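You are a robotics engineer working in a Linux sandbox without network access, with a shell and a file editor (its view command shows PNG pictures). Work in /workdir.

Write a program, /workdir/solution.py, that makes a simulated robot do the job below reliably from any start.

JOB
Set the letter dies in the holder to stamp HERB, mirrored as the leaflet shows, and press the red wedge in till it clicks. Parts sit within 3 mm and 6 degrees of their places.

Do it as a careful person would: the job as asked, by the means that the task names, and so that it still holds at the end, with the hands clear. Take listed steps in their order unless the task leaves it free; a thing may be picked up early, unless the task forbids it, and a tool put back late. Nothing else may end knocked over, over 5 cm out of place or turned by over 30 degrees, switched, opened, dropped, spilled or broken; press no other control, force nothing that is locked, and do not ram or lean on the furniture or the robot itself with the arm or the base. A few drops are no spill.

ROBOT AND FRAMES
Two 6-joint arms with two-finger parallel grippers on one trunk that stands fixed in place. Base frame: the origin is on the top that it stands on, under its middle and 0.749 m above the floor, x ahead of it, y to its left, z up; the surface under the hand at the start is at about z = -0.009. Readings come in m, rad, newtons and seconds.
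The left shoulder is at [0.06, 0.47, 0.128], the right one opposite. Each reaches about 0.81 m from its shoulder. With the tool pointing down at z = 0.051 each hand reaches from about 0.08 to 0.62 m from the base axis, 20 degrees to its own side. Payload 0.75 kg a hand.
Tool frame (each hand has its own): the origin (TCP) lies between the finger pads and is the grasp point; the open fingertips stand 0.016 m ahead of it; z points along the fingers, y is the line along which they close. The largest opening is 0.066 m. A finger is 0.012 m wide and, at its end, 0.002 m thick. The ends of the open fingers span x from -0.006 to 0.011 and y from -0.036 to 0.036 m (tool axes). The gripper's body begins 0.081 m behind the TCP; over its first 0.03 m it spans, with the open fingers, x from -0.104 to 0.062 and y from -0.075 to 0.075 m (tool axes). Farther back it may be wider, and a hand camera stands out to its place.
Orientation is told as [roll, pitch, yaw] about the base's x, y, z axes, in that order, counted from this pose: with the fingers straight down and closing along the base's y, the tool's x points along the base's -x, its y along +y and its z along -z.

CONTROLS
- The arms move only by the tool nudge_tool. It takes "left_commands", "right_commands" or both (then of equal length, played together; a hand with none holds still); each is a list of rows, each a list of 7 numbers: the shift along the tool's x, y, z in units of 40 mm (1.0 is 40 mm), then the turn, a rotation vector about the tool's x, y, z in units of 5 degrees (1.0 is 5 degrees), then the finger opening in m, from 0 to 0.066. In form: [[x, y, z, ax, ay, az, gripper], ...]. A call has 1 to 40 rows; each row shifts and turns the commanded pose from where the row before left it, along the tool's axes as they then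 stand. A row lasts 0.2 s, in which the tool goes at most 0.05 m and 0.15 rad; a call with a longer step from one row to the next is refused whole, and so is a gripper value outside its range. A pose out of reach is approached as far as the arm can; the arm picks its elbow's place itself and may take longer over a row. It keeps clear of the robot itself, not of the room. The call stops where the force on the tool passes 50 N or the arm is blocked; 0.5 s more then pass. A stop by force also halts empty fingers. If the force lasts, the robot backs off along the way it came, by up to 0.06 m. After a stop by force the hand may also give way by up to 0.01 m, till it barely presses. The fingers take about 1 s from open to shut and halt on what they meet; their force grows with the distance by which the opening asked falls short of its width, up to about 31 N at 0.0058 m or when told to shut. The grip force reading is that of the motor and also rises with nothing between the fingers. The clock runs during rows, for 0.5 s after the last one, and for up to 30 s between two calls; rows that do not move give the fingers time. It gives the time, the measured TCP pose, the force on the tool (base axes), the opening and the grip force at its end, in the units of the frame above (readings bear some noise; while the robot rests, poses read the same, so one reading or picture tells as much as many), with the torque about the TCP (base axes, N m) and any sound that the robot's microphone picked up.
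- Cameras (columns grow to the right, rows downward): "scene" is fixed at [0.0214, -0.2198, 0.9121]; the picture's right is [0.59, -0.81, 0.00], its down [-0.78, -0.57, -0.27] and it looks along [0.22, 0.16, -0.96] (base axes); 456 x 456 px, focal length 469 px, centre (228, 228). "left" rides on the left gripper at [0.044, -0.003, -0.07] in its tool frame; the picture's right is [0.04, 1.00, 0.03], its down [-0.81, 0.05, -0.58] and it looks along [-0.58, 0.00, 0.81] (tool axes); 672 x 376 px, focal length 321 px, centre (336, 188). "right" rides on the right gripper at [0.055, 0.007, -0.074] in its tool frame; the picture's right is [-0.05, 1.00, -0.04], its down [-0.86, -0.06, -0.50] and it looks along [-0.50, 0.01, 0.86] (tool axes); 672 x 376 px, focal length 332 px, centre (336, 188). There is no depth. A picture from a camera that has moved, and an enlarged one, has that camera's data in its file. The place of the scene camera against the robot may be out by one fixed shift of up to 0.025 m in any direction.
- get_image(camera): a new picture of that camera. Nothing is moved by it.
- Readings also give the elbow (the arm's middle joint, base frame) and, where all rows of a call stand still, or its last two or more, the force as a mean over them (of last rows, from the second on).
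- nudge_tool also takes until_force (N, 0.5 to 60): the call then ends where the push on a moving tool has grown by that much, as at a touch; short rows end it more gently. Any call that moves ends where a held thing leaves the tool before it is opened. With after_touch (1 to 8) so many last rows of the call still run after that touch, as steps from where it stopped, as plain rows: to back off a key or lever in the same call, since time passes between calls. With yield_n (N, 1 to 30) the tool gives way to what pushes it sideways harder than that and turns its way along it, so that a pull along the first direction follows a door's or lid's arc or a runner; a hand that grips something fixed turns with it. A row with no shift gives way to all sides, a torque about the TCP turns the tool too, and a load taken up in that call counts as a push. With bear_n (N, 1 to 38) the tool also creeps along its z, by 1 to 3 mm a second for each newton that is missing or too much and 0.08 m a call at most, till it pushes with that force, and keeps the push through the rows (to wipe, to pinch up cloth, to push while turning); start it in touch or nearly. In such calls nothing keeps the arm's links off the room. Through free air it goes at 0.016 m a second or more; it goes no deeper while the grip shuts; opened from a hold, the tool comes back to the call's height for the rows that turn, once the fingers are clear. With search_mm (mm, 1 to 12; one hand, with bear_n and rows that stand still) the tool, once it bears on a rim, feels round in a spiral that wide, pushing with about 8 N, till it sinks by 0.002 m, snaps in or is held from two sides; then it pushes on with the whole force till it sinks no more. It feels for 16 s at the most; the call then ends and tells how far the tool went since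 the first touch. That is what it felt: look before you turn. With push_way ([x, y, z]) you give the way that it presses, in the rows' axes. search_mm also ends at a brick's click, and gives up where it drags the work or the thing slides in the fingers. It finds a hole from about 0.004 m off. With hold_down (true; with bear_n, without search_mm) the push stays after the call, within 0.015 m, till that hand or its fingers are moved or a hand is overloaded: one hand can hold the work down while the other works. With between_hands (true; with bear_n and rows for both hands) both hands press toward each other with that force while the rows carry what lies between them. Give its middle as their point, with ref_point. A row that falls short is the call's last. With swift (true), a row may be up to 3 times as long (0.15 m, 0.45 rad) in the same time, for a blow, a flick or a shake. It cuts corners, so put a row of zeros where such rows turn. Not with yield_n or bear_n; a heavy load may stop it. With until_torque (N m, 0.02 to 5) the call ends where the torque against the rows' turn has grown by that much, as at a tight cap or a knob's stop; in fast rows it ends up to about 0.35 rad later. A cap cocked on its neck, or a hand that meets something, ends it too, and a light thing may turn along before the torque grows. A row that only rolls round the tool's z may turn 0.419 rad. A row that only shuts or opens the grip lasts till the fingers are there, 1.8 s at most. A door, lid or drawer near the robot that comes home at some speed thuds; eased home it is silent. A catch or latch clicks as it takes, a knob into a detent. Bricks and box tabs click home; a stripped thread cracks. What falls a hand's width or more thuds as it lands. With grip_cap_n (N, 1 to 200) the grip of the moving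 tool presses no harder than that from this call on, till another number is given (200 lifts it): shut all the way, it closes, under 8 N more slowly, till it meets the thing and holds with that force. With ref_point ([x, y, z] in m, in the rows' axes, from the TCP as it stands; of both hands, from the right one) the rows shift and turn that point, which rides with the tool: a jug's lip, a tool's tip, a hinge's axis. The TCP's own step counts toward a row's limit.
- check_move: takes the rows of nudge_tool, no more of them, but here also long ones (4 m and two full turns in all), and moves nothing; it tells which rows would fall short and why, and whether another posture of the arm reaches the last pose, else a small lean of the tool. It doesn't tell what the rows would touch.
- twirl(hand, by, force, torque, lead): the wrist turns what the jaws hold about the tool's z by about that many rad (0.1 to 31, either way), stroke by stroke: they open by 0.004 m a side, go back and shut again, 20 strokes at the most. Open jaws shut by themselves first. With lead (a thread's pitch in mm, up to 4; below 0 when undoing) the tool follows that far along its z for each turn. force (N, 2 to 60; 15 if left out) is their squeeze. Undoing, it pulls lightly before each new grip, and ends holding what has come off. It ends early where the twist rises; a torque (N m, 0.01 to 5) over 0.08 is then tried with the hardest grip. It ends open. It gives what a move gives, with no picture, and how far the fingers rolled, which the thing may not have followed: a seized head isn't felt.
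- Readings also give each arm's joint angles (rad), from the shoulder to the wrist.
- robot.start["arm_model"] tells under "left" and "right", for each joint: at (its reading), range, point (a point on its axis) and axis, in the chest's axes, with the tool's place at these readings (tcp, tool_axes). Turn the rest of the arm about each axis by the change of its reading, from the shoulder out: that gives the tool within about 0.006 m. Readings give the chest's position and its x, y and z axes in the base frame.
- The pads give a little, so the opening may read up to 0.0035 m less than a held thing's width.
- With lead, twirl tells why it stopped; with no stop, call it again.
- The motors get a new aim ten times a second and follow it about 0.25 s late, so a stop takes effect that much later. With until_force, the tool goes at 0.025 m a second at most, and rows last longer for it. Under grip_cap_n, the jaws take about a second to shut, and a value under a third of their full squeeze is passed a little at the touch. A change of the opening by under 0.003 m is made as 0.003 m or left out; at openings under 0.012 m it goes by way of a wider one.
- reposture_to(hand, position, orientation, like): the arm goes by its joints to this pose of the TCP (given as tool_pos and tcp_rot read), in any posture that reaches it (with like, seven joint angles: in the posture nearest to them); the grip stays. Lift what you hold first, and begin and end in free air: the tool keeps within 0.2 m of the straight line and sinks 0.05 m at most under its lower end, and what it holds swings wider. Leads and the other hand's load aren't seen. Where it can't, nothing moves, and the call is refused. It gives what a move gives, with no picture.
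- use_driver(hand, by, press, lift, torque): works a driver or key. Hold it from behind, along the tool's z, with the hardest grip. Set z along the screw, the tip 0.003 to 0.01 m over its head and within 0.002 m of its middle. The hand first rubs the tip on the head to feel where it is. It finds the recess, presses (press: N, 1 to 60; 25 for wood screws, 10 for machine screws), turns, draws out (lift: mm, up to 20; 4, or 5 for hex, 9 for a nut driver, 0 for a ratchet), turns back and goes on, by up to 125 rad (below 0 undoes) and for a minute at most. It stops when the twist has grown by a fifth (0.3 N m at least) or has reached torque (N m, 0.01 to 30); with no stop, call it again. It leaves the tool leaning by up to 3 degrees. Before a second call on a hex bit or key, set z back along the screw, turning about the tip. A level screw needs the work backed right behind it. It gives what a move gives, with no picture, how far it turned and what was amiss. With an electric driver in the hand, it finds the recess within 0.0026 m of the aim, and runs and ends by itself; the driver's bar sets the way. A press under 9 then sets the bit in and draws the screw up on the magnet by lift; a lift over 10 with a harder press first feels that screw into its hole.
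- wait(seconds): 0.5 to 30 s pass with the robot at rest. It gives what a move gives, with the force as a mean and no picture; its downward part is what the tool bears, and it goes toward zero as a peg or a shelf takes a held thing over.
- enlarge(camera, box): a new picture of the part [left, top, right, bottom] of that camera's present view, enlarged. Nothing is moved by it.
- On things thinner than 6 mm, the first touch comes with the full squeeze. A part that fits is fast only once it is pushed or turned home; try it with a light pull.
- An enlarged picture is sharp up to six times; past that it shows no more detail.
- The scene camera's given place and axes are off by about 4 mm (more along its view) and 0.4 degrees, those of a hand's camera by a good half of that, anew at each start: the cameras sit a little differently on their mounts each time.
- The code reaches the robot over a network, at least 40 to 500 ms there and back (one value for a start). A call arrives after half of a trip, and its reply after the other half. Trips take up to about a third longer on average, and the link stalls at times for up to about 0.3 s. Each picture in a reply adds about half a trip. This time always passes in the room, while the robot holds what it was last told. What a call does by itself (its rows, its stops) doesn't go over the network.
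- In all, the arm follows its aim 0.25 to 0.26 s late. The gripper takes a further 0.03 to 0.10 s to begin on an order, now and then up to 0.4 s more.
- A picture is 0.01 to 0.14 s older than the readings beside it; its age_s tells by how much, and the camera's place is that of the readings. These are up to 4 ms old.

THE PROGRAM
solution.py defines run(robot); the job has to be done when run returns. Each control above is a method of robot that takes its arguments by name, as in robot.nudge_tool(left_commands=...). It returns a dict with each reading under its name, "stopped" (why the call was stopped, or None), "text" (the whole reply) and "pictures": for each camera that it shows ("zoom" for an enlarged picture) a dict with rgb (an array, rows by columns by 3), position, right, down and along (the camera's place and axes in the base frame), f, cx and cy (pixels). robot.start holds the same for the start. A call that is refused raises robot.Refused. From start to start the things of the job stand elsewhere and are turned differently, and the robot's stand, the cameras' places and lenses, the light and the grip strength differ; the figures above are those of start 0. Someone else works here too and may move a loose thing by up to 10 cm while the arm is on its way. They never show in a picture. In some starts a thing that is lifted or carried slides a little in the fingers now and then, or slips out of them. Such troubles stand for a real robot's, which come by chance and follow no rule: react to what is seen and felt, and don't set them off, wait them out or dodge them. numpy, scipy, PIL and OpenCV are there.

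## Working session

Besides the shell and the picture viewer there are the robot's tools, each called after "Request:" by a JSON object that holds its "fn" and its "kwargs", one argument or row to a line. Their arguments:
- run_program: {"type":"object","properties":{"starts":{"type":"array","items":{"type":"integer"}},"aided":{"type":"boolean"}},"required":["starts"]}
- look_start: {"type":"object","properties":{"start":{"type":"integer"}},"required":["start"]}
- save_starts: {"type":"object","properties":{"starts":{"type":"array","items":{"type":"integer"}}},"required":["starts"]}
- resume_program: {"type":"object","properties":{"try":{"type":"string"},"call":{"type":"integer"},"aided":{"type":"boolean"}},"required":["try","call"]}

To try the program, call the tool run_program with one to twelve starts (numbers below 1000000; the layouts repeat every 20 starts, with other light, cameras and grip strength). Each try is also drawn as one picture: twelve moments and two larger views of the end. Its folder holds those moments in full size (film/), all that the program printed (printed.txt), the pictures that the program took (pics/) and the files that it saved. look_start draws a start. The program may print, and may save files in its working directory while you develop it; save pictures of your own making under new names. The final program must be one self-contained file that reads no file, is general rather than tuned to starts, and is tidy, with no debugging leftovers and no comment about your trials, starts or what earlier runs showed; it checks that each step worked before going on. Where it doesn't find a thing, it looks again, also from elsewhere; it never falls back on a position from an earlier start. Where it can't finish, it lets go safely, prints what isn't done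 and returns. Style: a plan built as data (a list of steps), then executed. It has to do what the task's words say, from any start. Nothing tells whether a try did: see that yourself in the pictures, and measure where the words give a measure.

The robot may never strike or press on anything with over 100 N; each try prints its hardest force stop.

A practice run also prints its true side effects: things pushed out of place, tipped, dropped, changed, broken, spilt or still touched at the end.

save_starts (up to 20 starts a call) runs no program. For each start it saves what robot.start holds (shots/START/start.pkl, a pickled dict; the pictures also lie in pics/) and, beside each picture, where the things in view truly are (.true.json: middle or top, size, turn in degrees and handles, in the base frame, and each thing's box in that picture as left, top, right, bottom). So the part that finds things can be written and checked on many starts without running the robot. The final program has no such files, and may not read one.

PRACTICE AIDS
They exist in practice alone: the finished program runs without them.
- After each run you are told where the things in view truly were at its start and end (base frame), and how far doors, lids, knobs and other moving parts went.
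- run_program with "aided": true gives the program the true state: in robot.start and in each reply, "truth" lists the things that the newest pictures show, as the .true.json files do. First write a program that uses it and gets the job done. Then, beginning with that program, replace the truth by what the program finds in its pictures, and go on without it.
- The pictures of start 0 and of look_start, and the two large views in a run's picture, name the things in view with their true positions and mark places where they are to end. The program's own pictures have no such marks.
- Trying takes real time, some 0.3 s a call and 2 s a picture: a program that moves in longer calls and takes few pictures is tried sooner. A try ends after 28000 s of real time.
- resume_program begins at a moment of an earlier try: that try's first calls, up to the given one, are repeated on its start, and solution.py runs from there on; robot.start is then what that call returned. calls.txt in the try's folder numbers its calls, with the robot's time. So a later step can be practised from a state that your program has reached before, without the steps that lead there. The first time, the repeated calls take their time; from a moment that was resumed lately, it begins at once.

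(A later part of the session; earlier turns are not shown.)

```bash
cd /workdir && cat src/1_geometry.py src/2_view.py src/3_arm.py
```

```text
"""Set the dies B, R, E, H in the soap stamp's holder and lock them with the red wedge.

Lengths are in mm, angles in rad. Things are found by fitting their edges to the
pictures; one Kalman filter holds their poses together with the errors of the arms
and the cameras. Parts go into the holder tilted, one edge first, along a wall.
"""
import copy
import itertools
import math
from collections import namedtuple

import cv2
import numpy as np
from numpy.linalg import inv, norm
from scipy.ndimage import gaussian_filter1d
from scipy.spatial import ConvexHull, KDTree
from scipy.spatial.transform import Rotation

PLAN = [
    ("survey", None),
    ("insert", "B"),
    ("insert", "R"),
    ("insert", "E"),
    ("insert", "H"),
    ("insert", "wedge"),
    ("press", "wedge"),
    ("inspect", None),
]


class Trouble(Exception):
    """A step did not work out."""


# ---------------------------------------------------------------- geometry

DEG = math.pi / 180
X, Y, Z = np.eye(3)
AXES = [Z, X, -X, Y, -Y, -Z]
DOWN = np.diag([-1.0, 1.0, -1.0])


def rot(vector):
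    return cv2.Rodrigues(np.array(vector, float))[0]


def rotvec(R):
    axis = np.array([R[2, 1] - R[1, 2], R[0, 2] - R[2, 0], R[1, 0] - R[0, 1]]) / 2
    sine, cosine = norm(axis), (np.trace(R[:3, :3]) - 1) / 2
    if sine < 1e-9:
        return axis if cosine > 0 else cv2.Rodrigues(R[:3, :3].copy())[0].ravel()
    return axis * math.atan2(sine, cosine) / sine


def frame(position=(0, 0, 0), R=np.eye(3)):
    T = np.eye(4)
    T[:3, :3], T[:3, 3] = R, position
    return T


def twist(six):
    return frame(six[:3], rot(six[3:]))


def untwist(T):
    return np.r_[T[:3, 3], rotvec(T)]


def apply(T, points):
    return np.asarray(points) @ T[:3, :3].T + T[:3, 3]


def scaled(T, factor):
    return frame(T[:3, 3] * factor, T[:3, :3])


def raised(T, height):
    return frame(height * Z) @ T


def slope(function, size, step=1e-5):
    """Value and Jacobian of a function at the zero vector."""
    value = function(np.zeros(size))
    return value, np.stack([(function(d) - value) / step for d in np.eye(size) * step], -1)


# ---------------------------------------------------------------- shapes
# Each shape has its origin in the middle of its foot, at the nominal size. The
# holder's x runs toward the red dot; a seated part has the holder's axes.

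PLAIN, LETTER, RED = range(3)  # any edge; bright on its inner side; red on its inner side
RIM, FLOOR = 27.0, 15.0
SLOT_START, SLOT_END, SLOT_HALF = -43.2, 29.8, 14.5
POCKET_END, POCKET_HALF = 44.3, 10.35
SEATS = {"B": -34.1, "R": -16.0, "E": 1.5, "H": 19.6, "wedge": 37.05}
LETTERS = {  # the die's width, then the mirrored letter's outline and its holes
    "B": (17.15,
          [(7.2, 11.75), (1.2, 11.75), (-1.3, 11.4), (-3.4, 10.5), (-5.0, 8.3), (-5.6, 6.2),
           (-5.5, 4.2), (-4.9, 2.5), (-3.7, 0.9), (-5.6, -0.6), (-6.6, -2.0), (-7.1, -3.5),
           (-7.2, -5.7), (-6.8, -7.5), (-6.0, -9.0), (-4.9, -10.1), (-3.2, -11.2), (0, -11.75),
           (7.2, -11.75)],
          [(-2.7, -3.3), (-1.5, -2.5), (-0.4, -2.2), (3.1, -2.1), (3.1, -7.4), (-0.3, -7.4),
           (-2.0, -6.8), (-2.8, -6.0), (-3.1, -4.9)],
          [(3.1, 7.4), (3.1, 2.3), (0.9, 2.3), (-0.6, 3.1), (-1.4, 4.7), (-1.1, 6.4), (0.5, 7.4)]),
    "R": (18.35,
          [(7.9, 11.75), (0.9, 11.65), (-1.1, 10.7), (-2.9, 8.9), (-3.7, 6.8), (-3.9, 4.0),
           (-3.3, 1.7), (-1.5, -0.7), (-3.2, -3.1), (-7.85, -11.75), (-3.2, -11.75), (0.9, -4.3),
           (2.2, -2.8), (4.1, -2.2), (4.1, -11.75), (7.9, -11.75)],
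          [(1.2, 7.2), (2.7, 7.5), (4.0, 7.4), (4.0, 2.2), (2.0, 2.2), (0.6, 3.2), (0.2, 4.4),
           (0.3, 6.2)]),
    "E": (15.95,
          [(6.7, 11.75), (-6.3, 11.75), (-6.3, 7.35), (2.25, 7.35), (2.25, 2.3), (-6.1, 2.3),
           (-6.1, -2.1), (2.25, -2.1), (2.25, -7.3), (-6.7, -7.3), (-6.7, -11.75), (6.7, -11.75)]),
    "H": (19.55,
          [(8.5, 11.7), (4.45, 11.7), (4.45, 2.2), (-4.45, 2.2), (-4.45, 11.7), (-8.5, 11.7),
           (-8.5, -11.7), (-4.45, -11.7), (-4.45, -2.2), (4.45, -2.2), (4.45, -11.7),
           (8.5, -11.7)]),
    "A": (20.6,
          [(-1.2, 11.7), (-9.0, -11.7), (-5.3, -11.7), (-3.1, -5.3), (3.1, -5.3), (5.3, -11.7),
           (9.0, -11.7), (1.4, 11.7)],
          [(0.1, 3.9), (1.6, -0.9), (-1.4, -0.9)]),
    "S": (15.0,
          [(-0.7, 11.8), (-3.0, 11.3), (-5.5, 9.9), (-5.5, 4.6), (-2.6, 6.8), (-0.4, 7.4),
           (2.0, 6.7), (2.1, 4.9), (1.3, 3.9), (-2.8, 1.2), (-4.8, -0.8), (-6.0, -3.3),
           (-6.2, -5.7), (-5.7, -8.1), (-4.5, -10.1), (-2.5, -11.5), (-0.2, -11.9), (3.2, -11.3),
           (6.1, -9.4), (6.0, -3.5), (3.8, -6.0), (1.2, -7.4), (-1.2, -7.4), (-2.3, -5.6),
           (-0.9, -3.2), (3.3, -0.3), (5.0, 1.5), (6.1, 3.7), (6.3, 5.6), (5.8, 8.0),
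           (4.4, 10.1), (2.3, 11.3)]),
    "L": (14.1,
          [(5.7, 11.7), (2.0, 11.7), (2.0, -7.3), (-5.8, -7.3), (-5.8, -11.7), (5.7, -11.7)]),
}


def edge(a, b, spacing, kind=PLAIN):
    """Samples along an edge: rows of point (3), direction (3), inward way (3) and kind."""
    a, b = np.array(a, float), np.array(b, float)
    count = max(1, int(norm(b - a) / spacing))
    along = (b - a) / norm(b - a)
    points = a + np.outer(np.arange(1, count + 1) / (count + 1), b - a)
    return np.c_[points, np.tile(np.r_[along, np.cross(Z, along), kind], (count, 1))]


def outline(corners, z, spacing, kind=PLAIN):
    pairs = zip(corners, corners[1:] + corners[:1])
    return [edge((*a, z), (*b, z), spacing, kind) for a, b in pairs]


def rectangle(x, y):
    return [(-x, -y), (x, -y), (x, y), (-x, y)]


class Shape:
    """Edge samples, the boxes that hide what lies behind them, and the body's size."""

    def __init__(self, edges, boxes=(), size=(0, 0, 0)):
        self.samples = np.vstack(edges)
        self.boxes = np.array(boxes, float)
        self.size = np.array(size, float)
        self.middle = Z * self.size[2] / 2

    def hides(self, eye, points, margin):
        hidden = np.zeros(len(points), bool)
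        ray = eye - points + 1e-9
        for low, high in self.boxes:
            a, b = (low - margin - points) / ray, (high + margin - points) / ray
            hidden |= np.maximum(np.minimum(a, b).max(1), 0) < np.maximum(a, b).min(1)
        return hidden

    def seen_from(self, eye):
        points, kinds = self.samples[:, :3], self.samples[:, 9]
        grazing = (kinds != PLAIN) & (eye[2] - points[:, 2] < 0.2 * norm(eye - points, axis=1))
        return self.samples[~grazing & ~self.hides(eye, points, -0.3)]


class WedgeShape(Shape):
    """A red block whose foot tapers; its silhouette is an edge of the red kind."""

    def __init__(self):
        rings = [(rectangle(5.45, 9.65), 0.3), (rectangle(6.65, 9.8), 5.8),
                 (rectangle(6.65, 9.8), 24.1)]
        edges = outline(*rings[0], 1.2) + outline(*rings[2], 1.2)
        for (lower, z0), (upper, z1) in zip(rings, rings[1:]):
            edges += [edge((*a, z0), (*b, z1), 1.2) for a, b in zip(lower, upper)]
        super().__init__(edges, [((-6.9, -10, 0), (6.9, 10, 24.4))], (13.8, 20, 24.4))
        self.samples[:, 6:9] = (self.middle - self.samples[:, :3]) / 10
        self.faces = ConvexHull([(*c, z) for ring, z in rings for c in ring]).equations
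        self.on_face = abs(self.samples[:, :3] @ self.faces[:, :3].T + self.faces[:, 3]) < 1e-6

    def seen_from(self, eye):
        front = self.faces @ np.r_[eye, 1] > 0
        samples = self.samples.copy()
        samples[(self.on_face & ~front).any(1), 9] = RED
        return samples[(self.on_face & front).any(1)]


def die_shape(width, *contours):
    corners = rectangle(width / 2 - 0.15, 13.85)
    edges = outline(corners, 24.8, 2) + outline(corners, 0.1, 2)
    edges += [edge((*c, 0), (*c, 25), 2.5) for c in corners]
    for contour in contours:
        edges += outline(contour, 28.05, 1.1, LETTER)
    half = width / 2
    boxes = [((-half, -14, 0), (half, 14, 25)), ((1 - half, -12, 0), (half - 1, 12, 28))]
    return Shape(edges, boxes, (width, 28, 28))


def holder_shape():
    slot = [(-43.45, -14.75), (29.95, -14.75), (29.95, -10.5), (44.45, -10.5),
            (44.45, 10.5), (29.95, 10.5), (29.95, 14.75), (-43.45, 14.75)]
    dot = [(53 + 3.8 * math.cos(a), 3.8 * math.sin(a)) for a in np.arange(20) * math.pi / 10]
    floor = outline(slot, 15.3, 3)
    edges = outline(rectangle(70, 35.5), 14.35, 3) + outline(rectangle(70, 35.5), 2.85, 6)
    edges += outline(rectangle(58.25, 28), RIM, 3) + outline(rectangle(58.25, 28), 14.35, 6)
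    edges += outline(slot, RIM, 1.5) + [floor[0], floor[6], floor[7]] + outline(dot, RIM, 9, RED)
    boxes = [((-70, -35.6, 0), (70, 35.6, 14.4)), ((-58.2, -28, 0), (-43.4, 28, RIM)),
             ((44.4, -28, 0), (58.2, 28, RIM)), ((-58.2, -28, 0), (58.2, -14.7, RIM)),
             ((-58.2, 14.7, 0), (58.2, 28, RIM)), ((29.9, -28, 0), (58.2, -10.45, RIM)),
             ((29.9, 10.45, 0), (58.2, 28, RIM))]
    return Shape(edges, boxes, (140, 72, RIM))


SHAPES = {name: die_shape(*data) for name, data in LETTERS.items()}
SHAPES.update(wedge=WedgeShape(), holder=holder_shape())
TIP = np.array([2.5, 0, 15.6])  # midway between the fingers' ends, in the tool frame


def finger_corners(opening, side, back):
    """A finger's section, `back` behind its end: inner far, inner near, outer near, outer far."""
    far, near = -2.45 - 0.347 * back, 7.45 + 0.198 * back
    inner, outer = opening / 2 - 0.2 + 0.093 * back, opening / 2 + 1.3 + 0.449 * back
    return np.array([(x, side * y, TIP[2] - back)
                     for x, y in ((far, inner), (near, inner), (near, outer), (far, outer))])


def fingers_shape(opening):
    edges = []
    for side in (1, -1):
        end, middle, upper = (finger_corners(opening, side, back) for back in (0, 25, 40))
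        edges += [edge(end[0], upper[0], 1.5), edge(end[2], middle[2], 1.2),
                  edge(end[0], end[1], 0.7)]
    return Shape(edges)


def resting(name, up):
    """A thing's pose in a frame under its middle when its axis `up` points upward."""
    shape = SHAPES[name]
    R = rot(np.cross(up, Z) * math.pi / 2) if up[2] > -0.5 else rot(math.pi * Y)
    return frame(Z * abs(shape.size @ up) / 2, R) @ frame(-shape.middle)


def symmetries(name):
    """The turns after which a part looks the same."""
    return [frame(R=rot(turn * math.pi * Z)) for turn in range(2 if name in ("H", "wedge") else 1)]


def nearest_axis(way):
    return max(AXES, key=lambda axis: axis @ way)


# ---------------------------------------------------------------- pictures

Fit = namedtuple("Fit", "quality change information")
NO_FIT = Fit(0.0, np.zeros(6), np.zeros((6, 6)))


def camera_pose(picture):
    u, _, vt = np.linalg.svd(np.array([picture[k] for k in ("right", "down", "along")]).T)
    return frame(np.array(picture["position"]) * 1000, u @ vt)


class View:
    """One picture, and the fitting of shapes to it. Poses are in the camera's frame."""

    def __init__(self, camera, picture):
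        self.camera, self.read = camera, camera_pose(picture)
        self.f, self.centre = picture["f"], np.array([picture["cx"], picture["cy"]]) - 0.5
        self.rgb = np.asarray(picture["rgb"], np.float32)
        self.size = np.array(self.rgb.shape[1::-1])
        self.covered = np.zeros(self.rgb.shape[:2], np.uint8)
        r, g, b = cv2.split(self.rgb)
        self.redness = (r - g) / (r + g + 20)
        tones = cv2.split(22 * np.sqrt(self.rgb + 10))
        self.channels = [*tones, 0.3 * (r - 0.35 * b), 0.7 * (tones[0] - tones[1])]
        self.maps = {0: self.edge_maps()}

    def edge_maps(self):
        """For each kind of edge, a complex picture of the edges' direction and clarity."""
        smooth = [cv2.GaussianBlur(c, (0, 0), 0.8) for c in self.channels]
        g = [(cv2.Sobel(c, -1, 1, 0) + 1j * cv2.Sobel(c, -1, 0, 1)) / 8 for c in smooth]
        doubled = self.blur(sum(c * c for c in g[:3]), 0.8)
        energy = self.blur(sum(abs(c) ** 2 for c in g[:3]), 0.8).real
        signed = [c / np.sqrt(abs(c) ** 2 + 12) for c in g[3:]]
        return np.array([doubled / (energy + 12), *signed], np.complex64)

    @staticmethod
    def blur(image, sigma):
        parts = cv2.GaussianBlur(np.dstack([image.real, image.imag]), (0, 0), sigma)
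        return parts[..., 0] + 1j * parts[..., 1]

    def project(self, T, points):
        p = apply(T, points)
        return p[..., :2] / np.maximum(p[..., 2:], 1) * self.f + self.centre

    def ray(self, pixel):
        return np.r_[(pixel - self.centre) / self.f, 1]

    def shows(self, pixels, held=False):
        inside = ((pixels > 3) & (pixels < self.size - 4)).all(-1)
        u, v = np.moveaxis(np.clip(pixels, 0, self.size - 1).astype(int), -1, 0)
        return inside & ((self.covered[v, u] == 0) | held)

    def cover(self, T, points):
        hull = cv2.convexHull(np.int32(np.clip(self.project(T, points), -2e4, 2e4)))
        cv2.fillConvexPoly(self.covered, hull, 1)
        cv2.polylines(self.covered, [hull], True, 1, 9)

    def trace(self, T, samples):
        """The samples' pixels and their unit normals, toward the inner side."""
        points = samples[:, :3]
        pixels = self.project(T, points)
        along = self.project(T, points + 0.1 * samples[:, 3:6]) - pixels
        inward = self.project(T, points + 0.1 * samples[:, 6:9]) - pixels
        normals = along[:, ::-1] * (1, -1) / (norm(along, axis=1)[:, None] + 1e-12)
        return pixels, normals * np.where((normals * inward).sum(1) < 0, -1, 1)[:, None]

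    def score(self, T, samples, reach=0, stride=1):
        """How well the samples lie on edges at the best shift within reach, and that shift."""
        level = stride if reach else 0
        if level not in self.maps:
            self.maps[level] = np.array([self.blur(m, 0.6 * stride) for m in self.maps[0]])
            self.maps[level][:, self.covered > 0] = 0
            self.maps[level][:, [0, -1]] = self.maps[level][:, :, [0, -1]] = 0
        pixels, normals = self.trace(T, samples)
        kinds = samples[:, 9].astype(int)
        wanted = np.complex64(normals[:, 0] - 1j * normals[:, 1])
        wanted[kinds == PLAIN] **= 2
        shifts = stride * np.arange(-math.ceil(reach / stride), math.ceil(reach / stride) + 1)
        u, v = (np.clip(np.rint(pixels[:, [k]]).astype(int) + shifts, 0, self.size[k] - 1)
                for k in (0, 1))
        rows = (kinds[:, None] * self.size[1] + v) * self.size[0]
        found = self.maps[level].take(rows[:, None, :] + u[:, :, None])
        scores = np.einsum("n,nuv->uv", wanted, found).real / len(samples)
        return scores.max(), shifts[list(np.unravel_index(scores.argmax(), scores.shape))]

    def search(self, T, samples, prior):
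        """The change of pose, within what the prior allows, that puts the shape on its edges."""
        root = np.linalg.cholesky(prior)
        pixels, J = slope(lambda d: self.project(T @ twist(root @ d), samples[:, :3]), 6)
        drift = J.mean(0)
        reach = np.clip(3.2 * norm(drift, 2), 4, 150)
        stride = int(np.clip(min(reach / 10, np.ptp(pixels, axis=0).max() / 20), 1, 5))
        to_shift = np.linalg.pinv(drift)
        in_place = np.eye(6) - to_shift @ drift
        _, sizes, ways = np.linalg.svd(J.reshape(-1, 6) @ in_place, full_matrices=False)
        counts = np.minimum(1.8 * sizes / math.sqrt(len(samples)) / max(stride, 2), 6).astype(int)
        grids = [np.linspace(-2.6, 2.6, 2 * n + 1) * n / (n + 0.3) for n in counts]
        few = samples[::len(samples) // 200 + 1]
        results = []
        for steps in itertools.product(*grids):
            if norm(steps) < 3.2:
                change = in_place @ ways.T @ steps
                score, shift = self.score(T @ twist(root @ change), few, reach, stride)
                change = change + to_shift @ shift
                results.append((score * (1 - 0.005 * change @ change), root @ change))
        return max(results, key=lambda r: r[0])[1], stride

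    def nearest_edges(self, pixels, normals, kinds, width):
        """The way along each normal to the edge nearby, and how far to trust it."""
        steps = np.arange(-3 * width - 3, 3 * width + 3.1, 0.5)
        aside = np.array([-1.2, 0, 1.2])[:, None, None] * (normals[:, ::-1] * (1, -1))
        grid = (pixels + aside)[:, :, None] + steps[:, None] * normals[:, None]
        grid = np.float32(grid).reshape(-1, len(steps), 2)
        cuts = [cv2.remap(c, grid, None, cv2.INTER_LINEAR, borderMode=cv2.BORDER_REPLICATE)
                for c in self.channels]
        cuts = np.reshape(cuts, (5, 3, len(pixels), -1)).mean(1)
        rise = 2 * gaussian_filter1d(cuts, 1.2, order=1, mode="nearest")
        energy = np.array([(rise[:3] ** 2).mean(0), *np.maximum(rise[3:], 0) ** 2])
        energy = gaussian_filter1d(energy[kinds, np.arange(len(kinds))], 1.2)
        window = np.exp(-0.5 * (steps / width) ** 2)
        total = energy @ window + 1e-9
        offsets = energy @ (window * steps) / total
        spread = energy @ (window * steps ** 2) / total - offsets ** 2
        return offsets, total / (total + 6 * window.sum()) / (spread + 0.3)

    def fit(self, T, visible, prior):
        """Fit a shape expected at T. `visible` gives the samples in view at a pose."""
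        samples = visible(T)
        if len(samples) < 20:
            return NO_FIT
        change, stride = self.search(T, samples, prior)
        stiffness = inv(prior)
        for width in [w for w in (5, 4, 3, 2) if w <= stride + 1] + [1.5, 1.2, 1.2]:
            samples = visible(T @ twist(change))
            if len(samples) < 20:
                return NO_FIT
            kinds = samples[:, 9].astype(int)
            _, J = slope(lambda d: self.project(T @ twist(change + d), samples[:, :3]), 6)
            for _ in range(3):
                pixels, normals = self.trace(T @ twist(change), samples)
                offsets, weights = self.nearest_edges(pixels, normals, kinds, width)
                weights *= np.where(kinds == PLAIN, 0.6, 1) / (1 + (2 * offsets / width) ** 2)
                across = np.einsum("nk,nkj->nj", normals, J)
                information = across.T @ (across * weights[:, None])
                pull = 1.4 * across.T @ (weights * offsets) - stiffness @ change
                change = change + np.linalg.solve(information + stiffness, pull)
        T = T @ twist(change)
        quality, marked = self.score(T, samples)[0], kinds != PLAIN
        if marked.sum() >= 25:
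            misses = offsets[marked] / max(1, 0.35 * self.f / T[2, 3])
            quality = (quality + self.score(T, samples[marked])[0]) / 2
            quality -= np.minimum(misses ** 2, 1).mean()
        return Fit(quality, change, information)

    def blobs(self, density):
        """Pixels of red and of brass patches; density is the picture's pixels per mm."""
        r, g, b = cv2.split(cv2.GaussianBlur(self.rgb, (0, 0), 0.8))
        ground = cv2.medianBlur(np.uint8(self.rgb), 2 * min(int(45 * density), 100) + 1)
        r0, g0, _ = cv2.split(np.float32(ground))
        redness = (r - g) / (r + g + 20)
        red = (redness > 0.2) & (g - b < 0.45 * (r - g))
        brass = (redness > np.minimum((r0 - g0) / (r0 + g0 + 20) + 0.07, 0.03)) & (redness > -0.05)
        brass &= (g - b > 0.1 * (g + b + 20)) & ((r > 1.3 * r0) | (g < 0.7 * g0)) & ~red
        join = np.ones((2 * int(2.5 * density) + 1,) * 2, np.uint8)
        found = []
        for kind, mask, least in ((RED, red, 15), (LETTER, brass, 100)):
            mask = cv2.morphologyEx(np.uint8(mask & (self.covered == 0)), cv2.MORPH_CLOSE, join)
            _, labels, stats, _ = cv2.connectedComponentsWithStats(mask)
            for label, area in enumerate(stats[:, 4] / density ** 2):
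                if label and least < area < 5000:
                    pixels = np.argwhere(labels == label)[:, ::-1]
                    longest = np.linalg.eigh(np.cov(pixels.T))[1][:, 1]
                    parts = np.array_split(pixels[np.argsort(pixels @ longest)], area // 1250 + 1)
                    found += [(kind, part.mean(0)) for part in parts]
        return found


# ---------------------------------------------------------------- arms

class Arm:
    """Kinematics and motion of one arm, in terms of its own readings."""

    UPPER, FORE, HAND = math.hypot(300, 59.55), 300.0, 199.7
    BEND = math.atan2(59.55, 300)
    LOWEST = np.array([-0.6, -1.2, 0.45, -2.8, 0.2, -2.98])
    HIGHEST = np.array([2.2, 1.19, 2.7, 2.8, 2.15, 2.98])
    SAG = np.array([0, 44, 38, 90, 60, 0]) / 1e6  # under the arm's weight, per mm of lever
    GIVE = np.array([0, 4.3, 4.3, 0, 0, 0]) / 1e6  # under a push, per N and mm of lever

    def __init__(self, robot, side):
        self.robot, self.side = robot, side
        self.sign = 1 if side == "right" else -1
        self.shoulder = np.array([60, -470 * self.sign, 128])
        self.heard = ""
        self.take(robot.start)
        self.mount = inv(self.fk(self.joints)) @ camera_pose(robot.start["pictures"][side])
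        self.opening = 66.0
        self.slack = np.array([4.5, 11.5, 7, 0.8, 0.5, 2.5]) / 1000  # lag by friction
        self.drift = np.zeros(6)
        # The hand begins commanded straight down; its tilt is the sag of shoulder and elbow.
        sag = np.clip(self.joints @ (0, 1, 1, 0, 1, 0) - math.pi, 0, 0.04)
        self.command = self.fk(self.joints - sag * np.array([0, 0.5, 0.5, 0, 0, 0]))

    def fk(self, q):
        waist = rot(self.sign * q[0] * Z)
        upper, fore = waist @ rot((q[1] + self.BEND) * Y), waist @ rot((q[1] + q[2]) * Y)
        R = fore @ rot(self.sign * q[3] * Z) @ rot(q[4] * Y) @ rot(self.sign * q[5] * Z)
        return frame(self.shoulder + (self.UPPER * upper + self.FORE * fore + self.HAND * R) @ Z, R)

    def ik(self, T):
        """Joint angles for a pose or a stack of poses; the arm is straight if out of reach."""
        x, y, z = (T[..., :3, 3] - self.HAND * T[..., :3, 2] - self.shoulder).T
        heading, pitch = np.arctan2(y, x), np.arctan2(np.hypot(x, y), z)
        span = np.clip(np.sqrt(x * x + y * y + z * z), 50, self.UPPER + self.FORE - 0.01)
        share = (span ** 2 + self.UPPER ** 2 - self.FORE ** 2) / (2 * span)
        upper = pitch - np.arccos(share / self.UPPER)
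        fore = pitch + np.arccos((span - share) / self.FORE)
        undo = Rotation.from_euler("zy", np.stack([-heading, -fore], -1)).as_matrix()
        M = np.moveaxis(undo @ T[..., :3, :3], (-2, -1), (0, 1))
        return np.stack([self.sign * heading, upper - self.BEND, fore - upper + self.BEND,
                         self.sign * np.arctan2(M[1, 2], M[0, 2]), np.arccos(M[2, 2].clip(-1, 1)),
                         self.sign * np.arctan2(M[2, 1], -M[2, 0])], -1)

    def room(self, joints):
        return np.minimum(joints - self.LOWEST, self.HIGHEST - joints).min(-1)

    def take(self, reply):
        """Read the joints, refined by the finer reading of the tool's position."""
        coarse = np.delete(reply[f"{self.side}_joint angles"], 2)
        position, J = slope(lambda d: self.fk(coarse + d)[:3, 3], 6)
        miss = np.array(reply[f"{self.side}_tool_pos"]) * 1000 - position
        self.joints = coarse + J.T @ np.linalg.solve(J @ J.T + 400 ** 2 * np.eye(3), miss)
        self.width = reply[f"{self.side}_grip_width"] * 1000
        self.heard += str(reply.get("heard", ""))
        self.reply = reply

    def send(self, poses):
        for first in range(0, len(poses), 40):
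            rows = []
            for T in poses[first:first + 40]:
                step = untwist(inv(self.command) @ T) / np.repeat([40, 5 * DEG], 3)
                rows.append([*step.tolist(), float(self.opening) / 1000])
                self.command = T
            self.take(self.robot.nudge_tool(**{f"{self.side}_commands": rows}))
            if self.reply["stopped"]:
                self.command = self.fk(self.joints)
                raise Trouble(f"the {self.side} arm stopped: {self.reply['stopped']}")

    def follow(self, path, pace=1.0):
        """Command the joints through the given angles, in rows as short as the pace asks."""
        poses, last = [], self.ik(self.command)
        for joints in path:
            step = untwist(inv(self.fk(last)) @ self.fk(joints))
            count = int(max(norm(step[:3]) / 30, norm(step[3:]) / 0.12) / pace) + 1
            poses += [self.fk(q) for q in np.linspace(last, joints, count + 1)[1:]]
            last = joints
        self.send(poses + poses[-1:])

    def lead(self, joints, way=0):
        """What to add to the command so that joints moving that way come to rest on it."""
        lever = slope(lambda d: apply(self.fk(joints + d), -100 * Z), 6)[1][2]
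        return self.drift + self.SAG * lever + self.slack * np.sign(way)

    def glide(self, path, pace=1.0):
        """Take up the slack where the path begins, then move along it."""
        ways = np.diff(path, axis=0)
        self.follow([q + self.lead(q, way) for q, way in zip(path, [ways[0], *ways])], pace)

    def creep(self, goal, free):
        """A slow move. In free air, what it falls short by corrects the next one."""
        start, way = self.joints, np.sign(goal - self.joints)
        self.glide([start, goal], 0.2)
        if free:
            lag = self.ik(self.command) - self.joints - self.lead(self.joints)
            moved = (self.joints - start) * way > 0.0015
            surprise = lag - np.where(moved, self.slack * way, lag.clip(-self.slack, self.slack))
            surprise = surprise.clip(-0.008, 0.008)
            self.drift = (self.drift + 0.6 * surprise).clip(-0.025, 0.025)
            self.slack[:3] = (self.slack + 0.15 * surprise * way).clip(0.002, 0.02)[:3]

    def spare(self, goal, point, leeway):
        """Joint angles that put a point of the tool where the goal does, left to the wrist
        as long as the sticky waist, shoulder and elbow are within the leeway of the goal."""
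        wanted = self.fk(goal)
        movers = abs(goal - self.joints) >= (leeway[0], 0, leeway[2], 0, 0, 0)

        def miss(joints):
            T = self.fk(joints)
            return np.r_[(apply(T, point) - apply(wanted, point)) * (1, 1, 0.15),
                         8 * rotvec(T @ inv(wanted))]

        for _ in range(2):
            joints = np.where(movers, goal, self.joints)
            error, J = slope(lambda d: miss(joints + d), 6)
            joints[movers] -= np.linalg.pinv(J[:, movers]) @ error
            movers[1] = abs(joints[1] - self.joints[1]) >= leeway[1]
        return joints

    def bear(self, joints, force):
        """Push straight down with the fingertips from a posture in which they touch."""
        lever = slope(lambda d: apply(self.fk(joints + d), TIP), 6)[1][2]
        self.follow([joints + self.lead(joints) - self.GIVE * lever * force], 0.1)

    def grip(self, opening):
        self.opening = opening
        self.send([self.command] * 4)
```

```bash
cd /workdir && cat src/4_world.py src/5_space.py src/6_planner.py
```

```text
# ---------------------------------------------------------------- what is known

Thing = namedtuple("Thing", "name parent base rest")
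PARTS = [name for step, name in PLAN if step == "insert"]


def spread(xy, z, tilt, yaw):
    return np.array([xy, xy, z, tilt * DEG, tilt * DEG, yaw * DEG])


FAINT, GOOD, SURE = 0.3, 0.55, 0.72  # qualities of a fit: it is there; to follow it; to name it


class World:
    """A Kalman filter over the table's height, the things and the robot's own errors."""

    PLAY = np.array([0.08, 0.08, 0.08, 0.3, 0.25, 0.3]) * DEG

    def __init__(self, arms):
        self.arms, self.things, self.index = arms, {}, {}
        self.x, self.P = np.zeros(0), np.zeros((0, 0))
        self.postures = {side: arm.joints for side, arm in arms.items()}
        self.reset("table", [8])
        self.reset("scale", [0.045])
        self.reset("scene", spread(12, 14, 0.5, 0.5))
        for side in arms:
            self.reset((side, "joints"), np.array([1.2, 0.5, 0.5, 3, 3, 3.5]) * DEG)
            self.reset((side, "play"), self.PLAY)
            self.reset((side, "mount"), spread(1.8, 3.3, 0.28, 0.28))

    def copy(self):
        return copy.deepcopy(self, {id(self.arms): self.arms})

    def reset(self, key, sigmas):
        if key not in self.index:
            self.index[key] = len(self.x) + np.arange(len(sigmas))
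            self.x, self.P = (np.pad(a, (0, len(sigmas))) for a in (self.x, self.P))
        self.fade(key, 0, sigmas)

    def fade(self, key, kept, sigmas):
        """Keep a share of what is known about a key, and add fresh uncertainty."""
        i = self.index[key]
        self.x[i] *= kept
        self.P[i] *= kept
        self.P[:, i] *= kept
        self.P[i, i] += np.square(sigmas)

    def __getitem__(self, key):
        return self.x[self.index[key]]

    def table(self):
        return self["table"][0] - 6

    def scale(self, key=None):
        return 1 + self["scale"][0] + (self[key][6] if key else 0)

    def offsets(self, side):
        return self[side, "joints"] + self[side, "play"]

    def joints_for(self, arm, T):
        return arm.ik(T) - self.offsets(arm.side)

    def pose(self, key):
        """The true pose of the table, a hand or a thing."""
        if key == "table":
            return frame(self.table() * Z)
        if key in self.arms:
            return self.arms[key].fk(self.arms[key].joints + self.offsets(key))
        _, parent, base, rest = self.things[key]
        return self.pose(parent) @ base @ twist(self[key][:6]) @ scaled(rest, self.scale(key))

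    def middle(self, key):
        return apply(self.pose(key), SHAPES[self.things[key].name].middle * self.scale(key))

    def camera(self, view):
        if view.camera == "scene":
            return view.read @ twist(self["scene"])
        arm = self.arms[view.camera]
        mount = inv(arm.fk(arm.joints)) @ view.read @ twist(self[arm.side, "mount"])
        return self.pose(arm.side) @ mount

    def put(self, key, thing, sigmas):
        self.things[key] = thing
        self.reset(key, [*sigmas, 0.002 if thing.name in PARTS + ["holder"] else 0.05])

    def attach(self, name, side):
        """From now on the thing moves with a hand."""
        local, middle = inv(self.pose(side)) @ self.pose(name), SHAPES[name].middle
        base, rest = frame(apply(local, middle * self.scale())), scaled(local, 0) @ frame(-middle)
        self.put(name, Thing(name, side, base, rest), spread(1, 1, 0.7, 1))

    def loosen(self, key, sigmas):
        self.fade(key, 1, [*sigmas, 0])

    def forget(self, key):
        for gone in self.children(key) + [key]:
            del self.things[gone]

    def lying(self, name):
        """A thing on the table as it is now believed to lie."""
        thing = self.things[name]
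        return thing._replace(base=thing.base @ twist(self[name][:6] * (1, 1, 0, 0, 0, 1)))

    def children(self, parent):
        return [key for key, thing in self.things.items() if thing.parent == parent]

    def view(self, camera, picture):
        """A view of the present moment, with the fingers blanked out."""
        view = View(camera, picture)
        if camera in self.arms:
            arm = self.arms[camera]
            kept = math.exp(-norm(arm.joints - self.postures[camera]) / 1.5 - 0.01)
            self.fade((camera, "play"), kept, self.PLAY * math.sqrt(1 - kept ** 2))
            self.postures[camera] = arm.joints
            for side in (1, -1):
                corners = [finger_corners(arm.width, side, back) for back in (0, 60)]
                view.cover(inv(self.camera(view)) @ self.pose(camera), np.vstack(corners))
        return view

    def predict(self, function, doubt=0.003):
        """A pose that depends on the state, its Jacobian and its covariance."""
        state, T = self.x, function()

        def change(step):
            self.x = state + step
            return untwist(inv(T) @ function())

        H = slope(change, len(state))[1]
        self.x = state
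        S = H @ self.P @ H.T
        return T, H, S + np.diag(doubt * np.diag(S) + spread(0.1, 0.2, 0.15, 0.1) ** 2)

    def correct(self, H, prior, fit):
        gain, information = self.P @ H.T, 0.1 * fit.information
        self.x = self.x + gain @ np.linalg.solve(prior, fit.change)
        P = self.P - gain @ np.linalg.solve(np.eye(6) + information @ prior, information) @ gain.T
        self.P = (P + P.T) / 2

    def calibrate_mount(self, side, picture):
        """Find a hand camera's place from the outlines of its open fingers."""
        view, samples = View(side, picture), fingers_shape(self.arms[side].width).samples
        T, H, prior = self.predict(lambda: inv(self.camera(view)) @ self.pose(side))
        fit = view.fit(T, lambda T: samples[view.shows(view.project(T, samples[:, :3]))], prior)
        if fit.quality > 0.4:
            self.correct(H, prior, fit)

    def in_camera(self, view, key):
        return scaled(inv(self.camera(view)) @ self.pose(key), 1 / self.scale(key))

    def visible(self, view, key, T):
        """The thing's samples that the picture shows if it is at T."""
        eye, pose = inv(T)[:3, 3], self.pose(key)
        samples = SHAPES[self.things[key].name].seen_from(eye)
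        held = self.things[key].parent == view.camera
        samples = samples[view.shows(view.project(T, samples[:, :3]), held)]
        for other, thing in self.things.items():
            if other != key and len(samples):
                M = scaled(inv(self.pose(other)) @ pose, 1 / self.scale())
                margin = 1.5 if thing.parent in self.arms else -0.4
                hidden = SHAPES[thing.name].hides(apply(M, eye), apply(M, samples[:, :3]), margin)
                samples = samples[~hidden]
        return samples

    def observe(self, view, key, least=GOOD):
        """Fit a thing to a view, and take the result in if it is good enough."""
        if len(self.visible(view, key, self.in_camera(view, key))) < 20:
            return NO_FIT
        T, H, prior = self.predict(lambda: self.in_camera(view, key))
        fit = view.fit(T, lambda T: self.visible(view, key, T), prior)
        if fit.quality > least:
            self.correct(H, prior, fit)
        return fit

    def track(self, view, key, sigmas, least=GOOD):
        """Observe a thing that may have been shifted by about the sigmas. Whether it is there."""
        self.loosen(key, sigmas / 20)
        still, shifted = self.copy(), self.copy()
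        shifted.loosen(key, sigmas)
        quality, held = still.observe(view, key).quality, self.things[key].parent in self.arms
        if shifted.observe(view, key).quality > max(quality + (0.5 if held else 0.12), least):
            self.loosen(key, sigmas)
        elif held:
            return quality > 0
        return self.observe(view, key, least).quality > least

    def discover(self, view, thing):
        """Take up a thing that lies on the table, on the ray along which the view shows it."""
        key = thing.name
        self.put(key, thing, spread(100, 0.1, 0.2, 5))
        T, H, prior = self.predict(lambda: self.in_camera(view, key), 0)
        ray = T[:3, 3] @ T[:3, :3] / norm(T[:3, 3])
        self.correct(H, prior, NO_FIT._replace(information=np.pad(np.eye(3) - np.outer(ray, ray),
                                                                  (0, 3))))
        return self.observe(view, key)

    def probe(self, view, thing):
        """How well a supposed thing fits a view; what is known stays as it is."""
        return self.copy().discover(view, thing)

    def ground(self, view, pixel, height):
        """Where a pixel's ray comes down to a height above the table."""
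        camera = self.camera(view)
        ray = camera[:3, :3] @ view.ray(pixel)
        return camera[:3, 3] + ray * (self.table() + height - camera[2, 3]) / min(ray[2], -0.01)

    def identify(self, view, spot, options):
        """The likeliest of the options (name, axis that is up) for a patch, and its quality."""
        eye, scale = inv(self.camera(view)), self.scale()
        density = view.f / apply(eye, spot)[2]
        guesses = []
        for name, up in options:
            rest = frame(-41 * X) if name == "holder" else resting(name, up)
            found = []
            for yaw in np.arange(0, 360, 3 if name == "holder" else 10) * DEG:
                base = frame(spot * (1, 1, 0), rot(yaw * Z))
                T = scaled(eye @ self.pose("table") @ base, 1 / scale) @ rest
                samples = SHAPES[name].seen_from(inv(T)[:3, 3])
                score, shift = view.score(T, samples[::len(samples) // 120 + 1], 12 * density,
                                          max(1, round(density)))
                place = self.ground(view, view.project(eye, spot) + shift, spot[2] - self.table())
                base[:2, 3] = place[:2]
                found.append((score, Thing(name, "table", base, rest)))
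            guesses += [b for a, b, c in zip(found[-1:] + found, found, found[1:] + found)
                        if b[0] >= max(a[0], c[0])]
        guesses.sort(key=lambda guess: -guess[0])
        return max(((self.probe(view, thing).quality, thing) for _, thing in guesses[:5]),
                   key=lambda result: result[0])


# ---------------------------------------------------------------- free space

def lattice(*axes):
    return np.array(list(itertools.product(*axes)), float)


def gripper_points(opening):
    return np.vstack([
        *[finger_corners(opening, side, back) for side in (1, -1) for back in (0, 7, 11, 20, 35, 55)],
        lattice((-28, 5, 38), np.linspace(-75, 75, 7), (-80,)),
        lattice((-28, 38), (-75, 75), (-100,)),
        lattice((-105, -80, -55), (-25, 0, 25), (-95,)),
        lattice((-105,), (-25, 0, 25), (-118, -140)),
        lattice((48, 72), (-20, 0, 20), (-73, -97)),
        lattice((-35, 35), (-35, 35), (-170, -230))])


def box_distance(points, low, high):
    beyond = np.maximum(low - points, points - high)
    return norm(np.maximum(beyond, 0), axis=-1) + np.minimum(beyond.max(-1), 0)


class Space:
    """What the hands have to stay clear of."""

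    POSTS = [((0, 0), 55, 110), ((-20, 0), 45, 900), ((60, 470), 115, 20), ((60, -470), 115, 20),
             ((60, 470), 80, 200), ((60, -470), 80, 200)]  # the robot's stand: axis, radius, top

    def __init__(self, world):
        self.world = world
        self.leaflet = (X, 420.0)  # the way across its front edge, and that edge's distance
        self.clutter = np.zeros((0, 3))

    def chart(self, view):
        """Find the leaflet's front edge, and the places where the table isn't bare."""
        grid = lattice(range(0, 760, 4), range(-500, 500, 4), [self.world.table()])
        pixels = view.project(inv(self.world.camera(view)), grid).reshape(190, 250, 2)
        redness, bright, edges = (cv2.remap(a, np.float32(pixels), None, cv2.INTER_LINEAR) for a in
                                  (view.redness, view.rgb[..., 0], abs(view.maps[0][PLAIN])))
        table = np.s_[30:90, 60:190]
        paper = (redness > np.median(redness[table]) / 2) & (redness < 0.15)
        paper &= bright > np.median(bright[table])
        paper[:80] = False
        paper = cv2.morphologyEx(np.uint8(paper), cv2.MORPH_CLOSE, np.ones((3, 3)))
        paper = cv2.morphologyEx(paper, cv2.MORPH_OPEN, np.ones((5, 5)))
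        count, labels, stats, _ = cv2.connectedComponentsWithStats(paper)
        if count > 1 and stats[1:, 4].max() > 1000:
            sheet = grid[labels.ravel() == 1 + stats[1:, 4].argmax()]
            ways = np.array([rot(angle * DEG * Z) @ X for angle in range(-30, 31)])
            depths = sheet @ ways.T
            fronts = np.percentile(depths, 1, axis=0)
            best = (depths < fronts + 10).sum(0).argmax()
            self.leaflet = (ways[best], fronts[best] - 4)
        self.clutter = grid[edges.ravel() > 0.72]

    def before_leaflet(self, points):
        way, front = self.leaflet
        return front - points @ way + 0.25 * (points[..., 2] - self.world.table())

    def distance(self, points, ignore=()):
        """How far points are from the leaflet, the robot's stand and the things."""
        world, least = self.world, self.before_leaflet(points) - 6
        for axis, radius, top in self.POSTS:
            aside = norm(points[..., :2] - axis, axis=-1) - radius
            least = np.minimum(least, np.maximum(aside, points[..., 2] - top))
        low = points[..., 2] < world.table() + 70
        for key in set(world.things) - set(ignore):
            scale = world.scale(key)
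            local = apply(inv(world.pose(key)), points[low])
            gaps = [box_distance(local, *box * scale) for box in SHAPES[key].boxes]
            least[low] = np.min([least[low], *gaps], axis=0)
        return least

    def clearance(self, poses, opening, ignore=()):
        """For tool poses, the hand's least gap to anything, less a margin that grows upward."""
        local = gripper_points(opening)
        points = local @ poses[:, :3, :3].transpose(0, 2, 1) + poses[:, None, :3, 3]
        gaps = np.minimum(self.distance(points, ignore), points[..., 2] - self.world.table())
        return (gaps - 0.05 * norm(local - TIP, axis=1)).min(1)

    def explain_clutter(self, view):
        """Drop the clutter that is only a known thing, as this view saw it."""
        eye, world = self.world.camera(view)[:3, 3], self.world
        for key in world.things:
            M = scaled(inv(world.pose(key)), 1 / world.scale())
            points = apply(M, self.clutter / world.scale())
            self.clutter = self.clutter[~SHAPES[key].hides(apply(M, eye / world.scale()), points, 22)]

    def crowding(self, points, radius):
        tree = KDTree(self.clutter[:, :2])
        return tree.query_ball_point(points[..., :2], radius, return_length=True)

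    def over_clutter(self, poses):
        """Whether the hand's body comes down near something unknown."""
        local = gripper_points(0)
        points = local[local[:, 2] < -60] @ poses[:, :3, :3].transpose(0, 2, 1) + poses[:, None, :3, 3]
        low = points[..., 2] < self.world.table() + 55
        low[low] = self.crowding(points[low], 25) > 20
        return low.any(1)

    def bare_spots(self, name):
        """A few roomy places on the table, spread out between the arms."""
        spots = lattice(range(120, 420, 15), range(-300, 301, 15), [self.world.table() + 12])
        room = self.distance(spots, [name])
        worth = np.minimum(room, 55) - 0.3 * self.crowding(spots, 45) - 0.02 * abs(spots[:, 1])
        worth[room < 35] -= 100
        chosen = []
        for spot in spots[np.argsort(-worth)] * (1, 1, 0):
            if all(norm(spot - other) > 60 for other in chosen):
                chosen.append(spot)
        return chosen[:10]


# ---------------------------------------------------------------- choosing grasps

Grasp = namedtuple("Grasp", "arm pose span")  # the tool's pose in the part's frame
JAW_ROOM = 13.0


class Planner:
    """Finds the cheapest chain of grasps and set-downs that brings a part to its seat."""

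    REGRASP = 1.5

    def __init__(self, world, space):
        self.world, self.space = world, space

    def grasps(self, name):
        scale, found = self.world.scale(), []
        for across, pitch in itertools.product((Y, -Y, X, -X), np.arange(-180, 180, 15) * DEG):
            ahead = rot(pitch * across) @ -Z
            R = np.c_[np.cross(across, ahead), across, ahead]
            high = np.clip(1.5 * math.cos(pitch), -1, 1)
            span = abs(SHAPES[name].size @ across) * scale
            for aside in (2.7, -2.7) if across[1] and math.cos(pitch) > 0.9 else (0,):
                tip = np.array([aside, 0, 12.3 + 4.3 * high]) * scale
                found += [Grasp(arm, frame(tip - R @ TIP, R), span) for arm in self.world.arms.values()]
        return found

    def strain(self, arm, poses):
        """How awkward tool poses are for an arm; infinite where it can't take them."""
        joints = self.world.joints_for(arm, poses)
        room = arm.room(joints)
        cost = (4 * np.maximum(1.05 - joints[:, 2], 0) ** 2 + 4 * np.maximum(0.2 - room, 0)
                + np.arccos(-poses[:, 2, 2].clip(-1, 1)) ** 2 + 0.03 * abs(joints[:, 5]))
        return np.where(room > 0.03, cost, math.inf)

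    def costs(self, name, poses, grasps, room=JAW_ROOM):
        """The cost of each grasp (columns) on the part at each of the poses (rows)."""
        table = np.full((len(poses), len(grasps)), math.inf)
        for column, (arm, grip, span) in enumerate(grasps):
            tools = np.array(poses) @ grip
            rows = np.flatnonzero(tools[:, 2, 2] < -0.55)
            if len(rows):
                tools = tools[rows]
                strain = np.mean([self.strain(arm, T) for T in
                                  (tools, raised(tools, 25), tools @ frame(-40 * Z))], axis=0)
                gap = self.space.clearance(tools, span + room, [name])
                table[rows, column] = np.where(gap > -0.5, strain + 1 / (gap + 0.6), math.inf)
                table[rows, column] += 3 * self.space.over_clutter(tools)
        return table

    def seat(self, name):
        return self.world.pose("holder") @ scaled(frame((SEATS[name], 0, FLOOR)), self.world.scale())

    def seat_costs(self, name, grasps):
        """Fingers that close along the row of dies can't set a part into it."""
        seats = [raised(self.seat(name), 1) @ turn for turn in symmetries(name)]
        leaning = [self.seat(name) @ frame((-2, 0, 1)) @ turn for turn in symmetries(name)]
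        costs = np.maximum(self.costs(name, seats, grasps), self.costs(name, leaning, grasps, -6))
        along = np.array([abs(grasp.pose[1, 1]) < 0.7 for grasp in grasps])
        return np.where(along, math.inf, costs)

    def stations(self, name):
        """Ways for the part to lie on bare spots of the table, and the cost onward from each."""
        up = nearest_axis(self.world.pose(name)[2, :3])
        faces = {tuple(up), tuple(Z)} | ({tuple(X)} if up[2] < 0 else set())
        things = [Thing(name, "table", frame(spot, rot(yaw * DEG * Z)), resting(name, np.array(up)))
                  for spot in self.space.bare_spots(name) for yaw in range(0, 360, 30)
                  for up in faces]
        poses = [self.world.pose("table") @ thing.base @ scaled(thing.rest, self.world.scale())
                 for thing in things]
        grasps = self.grasps(name)
        table, onward = self.costs(name, poses, grasps), self.seat_costs(name, grasps).min(0)
        for _ in range(3):
            lying = (table + onward).min(1) + self.REGRASP
            onward = np.minimum(onward, (table + lying[:, None]).min(0))
        return things, poses, lying, onward

    def choose_grasp(self, name):
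        grasps = self.grasps(name)
        here = self.costs(name, [self.world.pose(name)], grasps)[0]
        total = here + self.seat_costs(name, grasps).min(0)
        if total.min() >= here.min() + self.REGRASP:
            total = here + self.stations(name)[3]
        if total.min() == math.inf:
            raise Trouble(f"there is no way to take hold of {name}")
        return grasps[total.argmin()]

    def choose_station(self, name, grasp):
        """The best way to set the held part on the table: its cost, its pose and how it lies."""
        things, poses, onward, _ = self.stations(name)
        total = self.costs(name, poses, [grasp])[:, 0] + np.minimum(onward, 1000)
        return total.min(), poses[total.argmin()], things[total.argmin()]

    def choose_target(self, name, grasp):
        """Where the held part goes next: its pose there, and how it lies unless that is its seat."""
        direct = self.seat_costs(name, [grasp])[:, 0]
        options = [(direct.min(), self.seat(name) @ symmetries(name)[direct.argmin()], None)]
        if direct.min() > self.REGRASP:
            options.append(self.choose_station(name, grasp))
        cost, pose, lying = min(options, key=lambda option: option[0])
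        if cost == math.inf:
            raise Trouble(f"there is no place to set {name} down")
        return pose, lying
```

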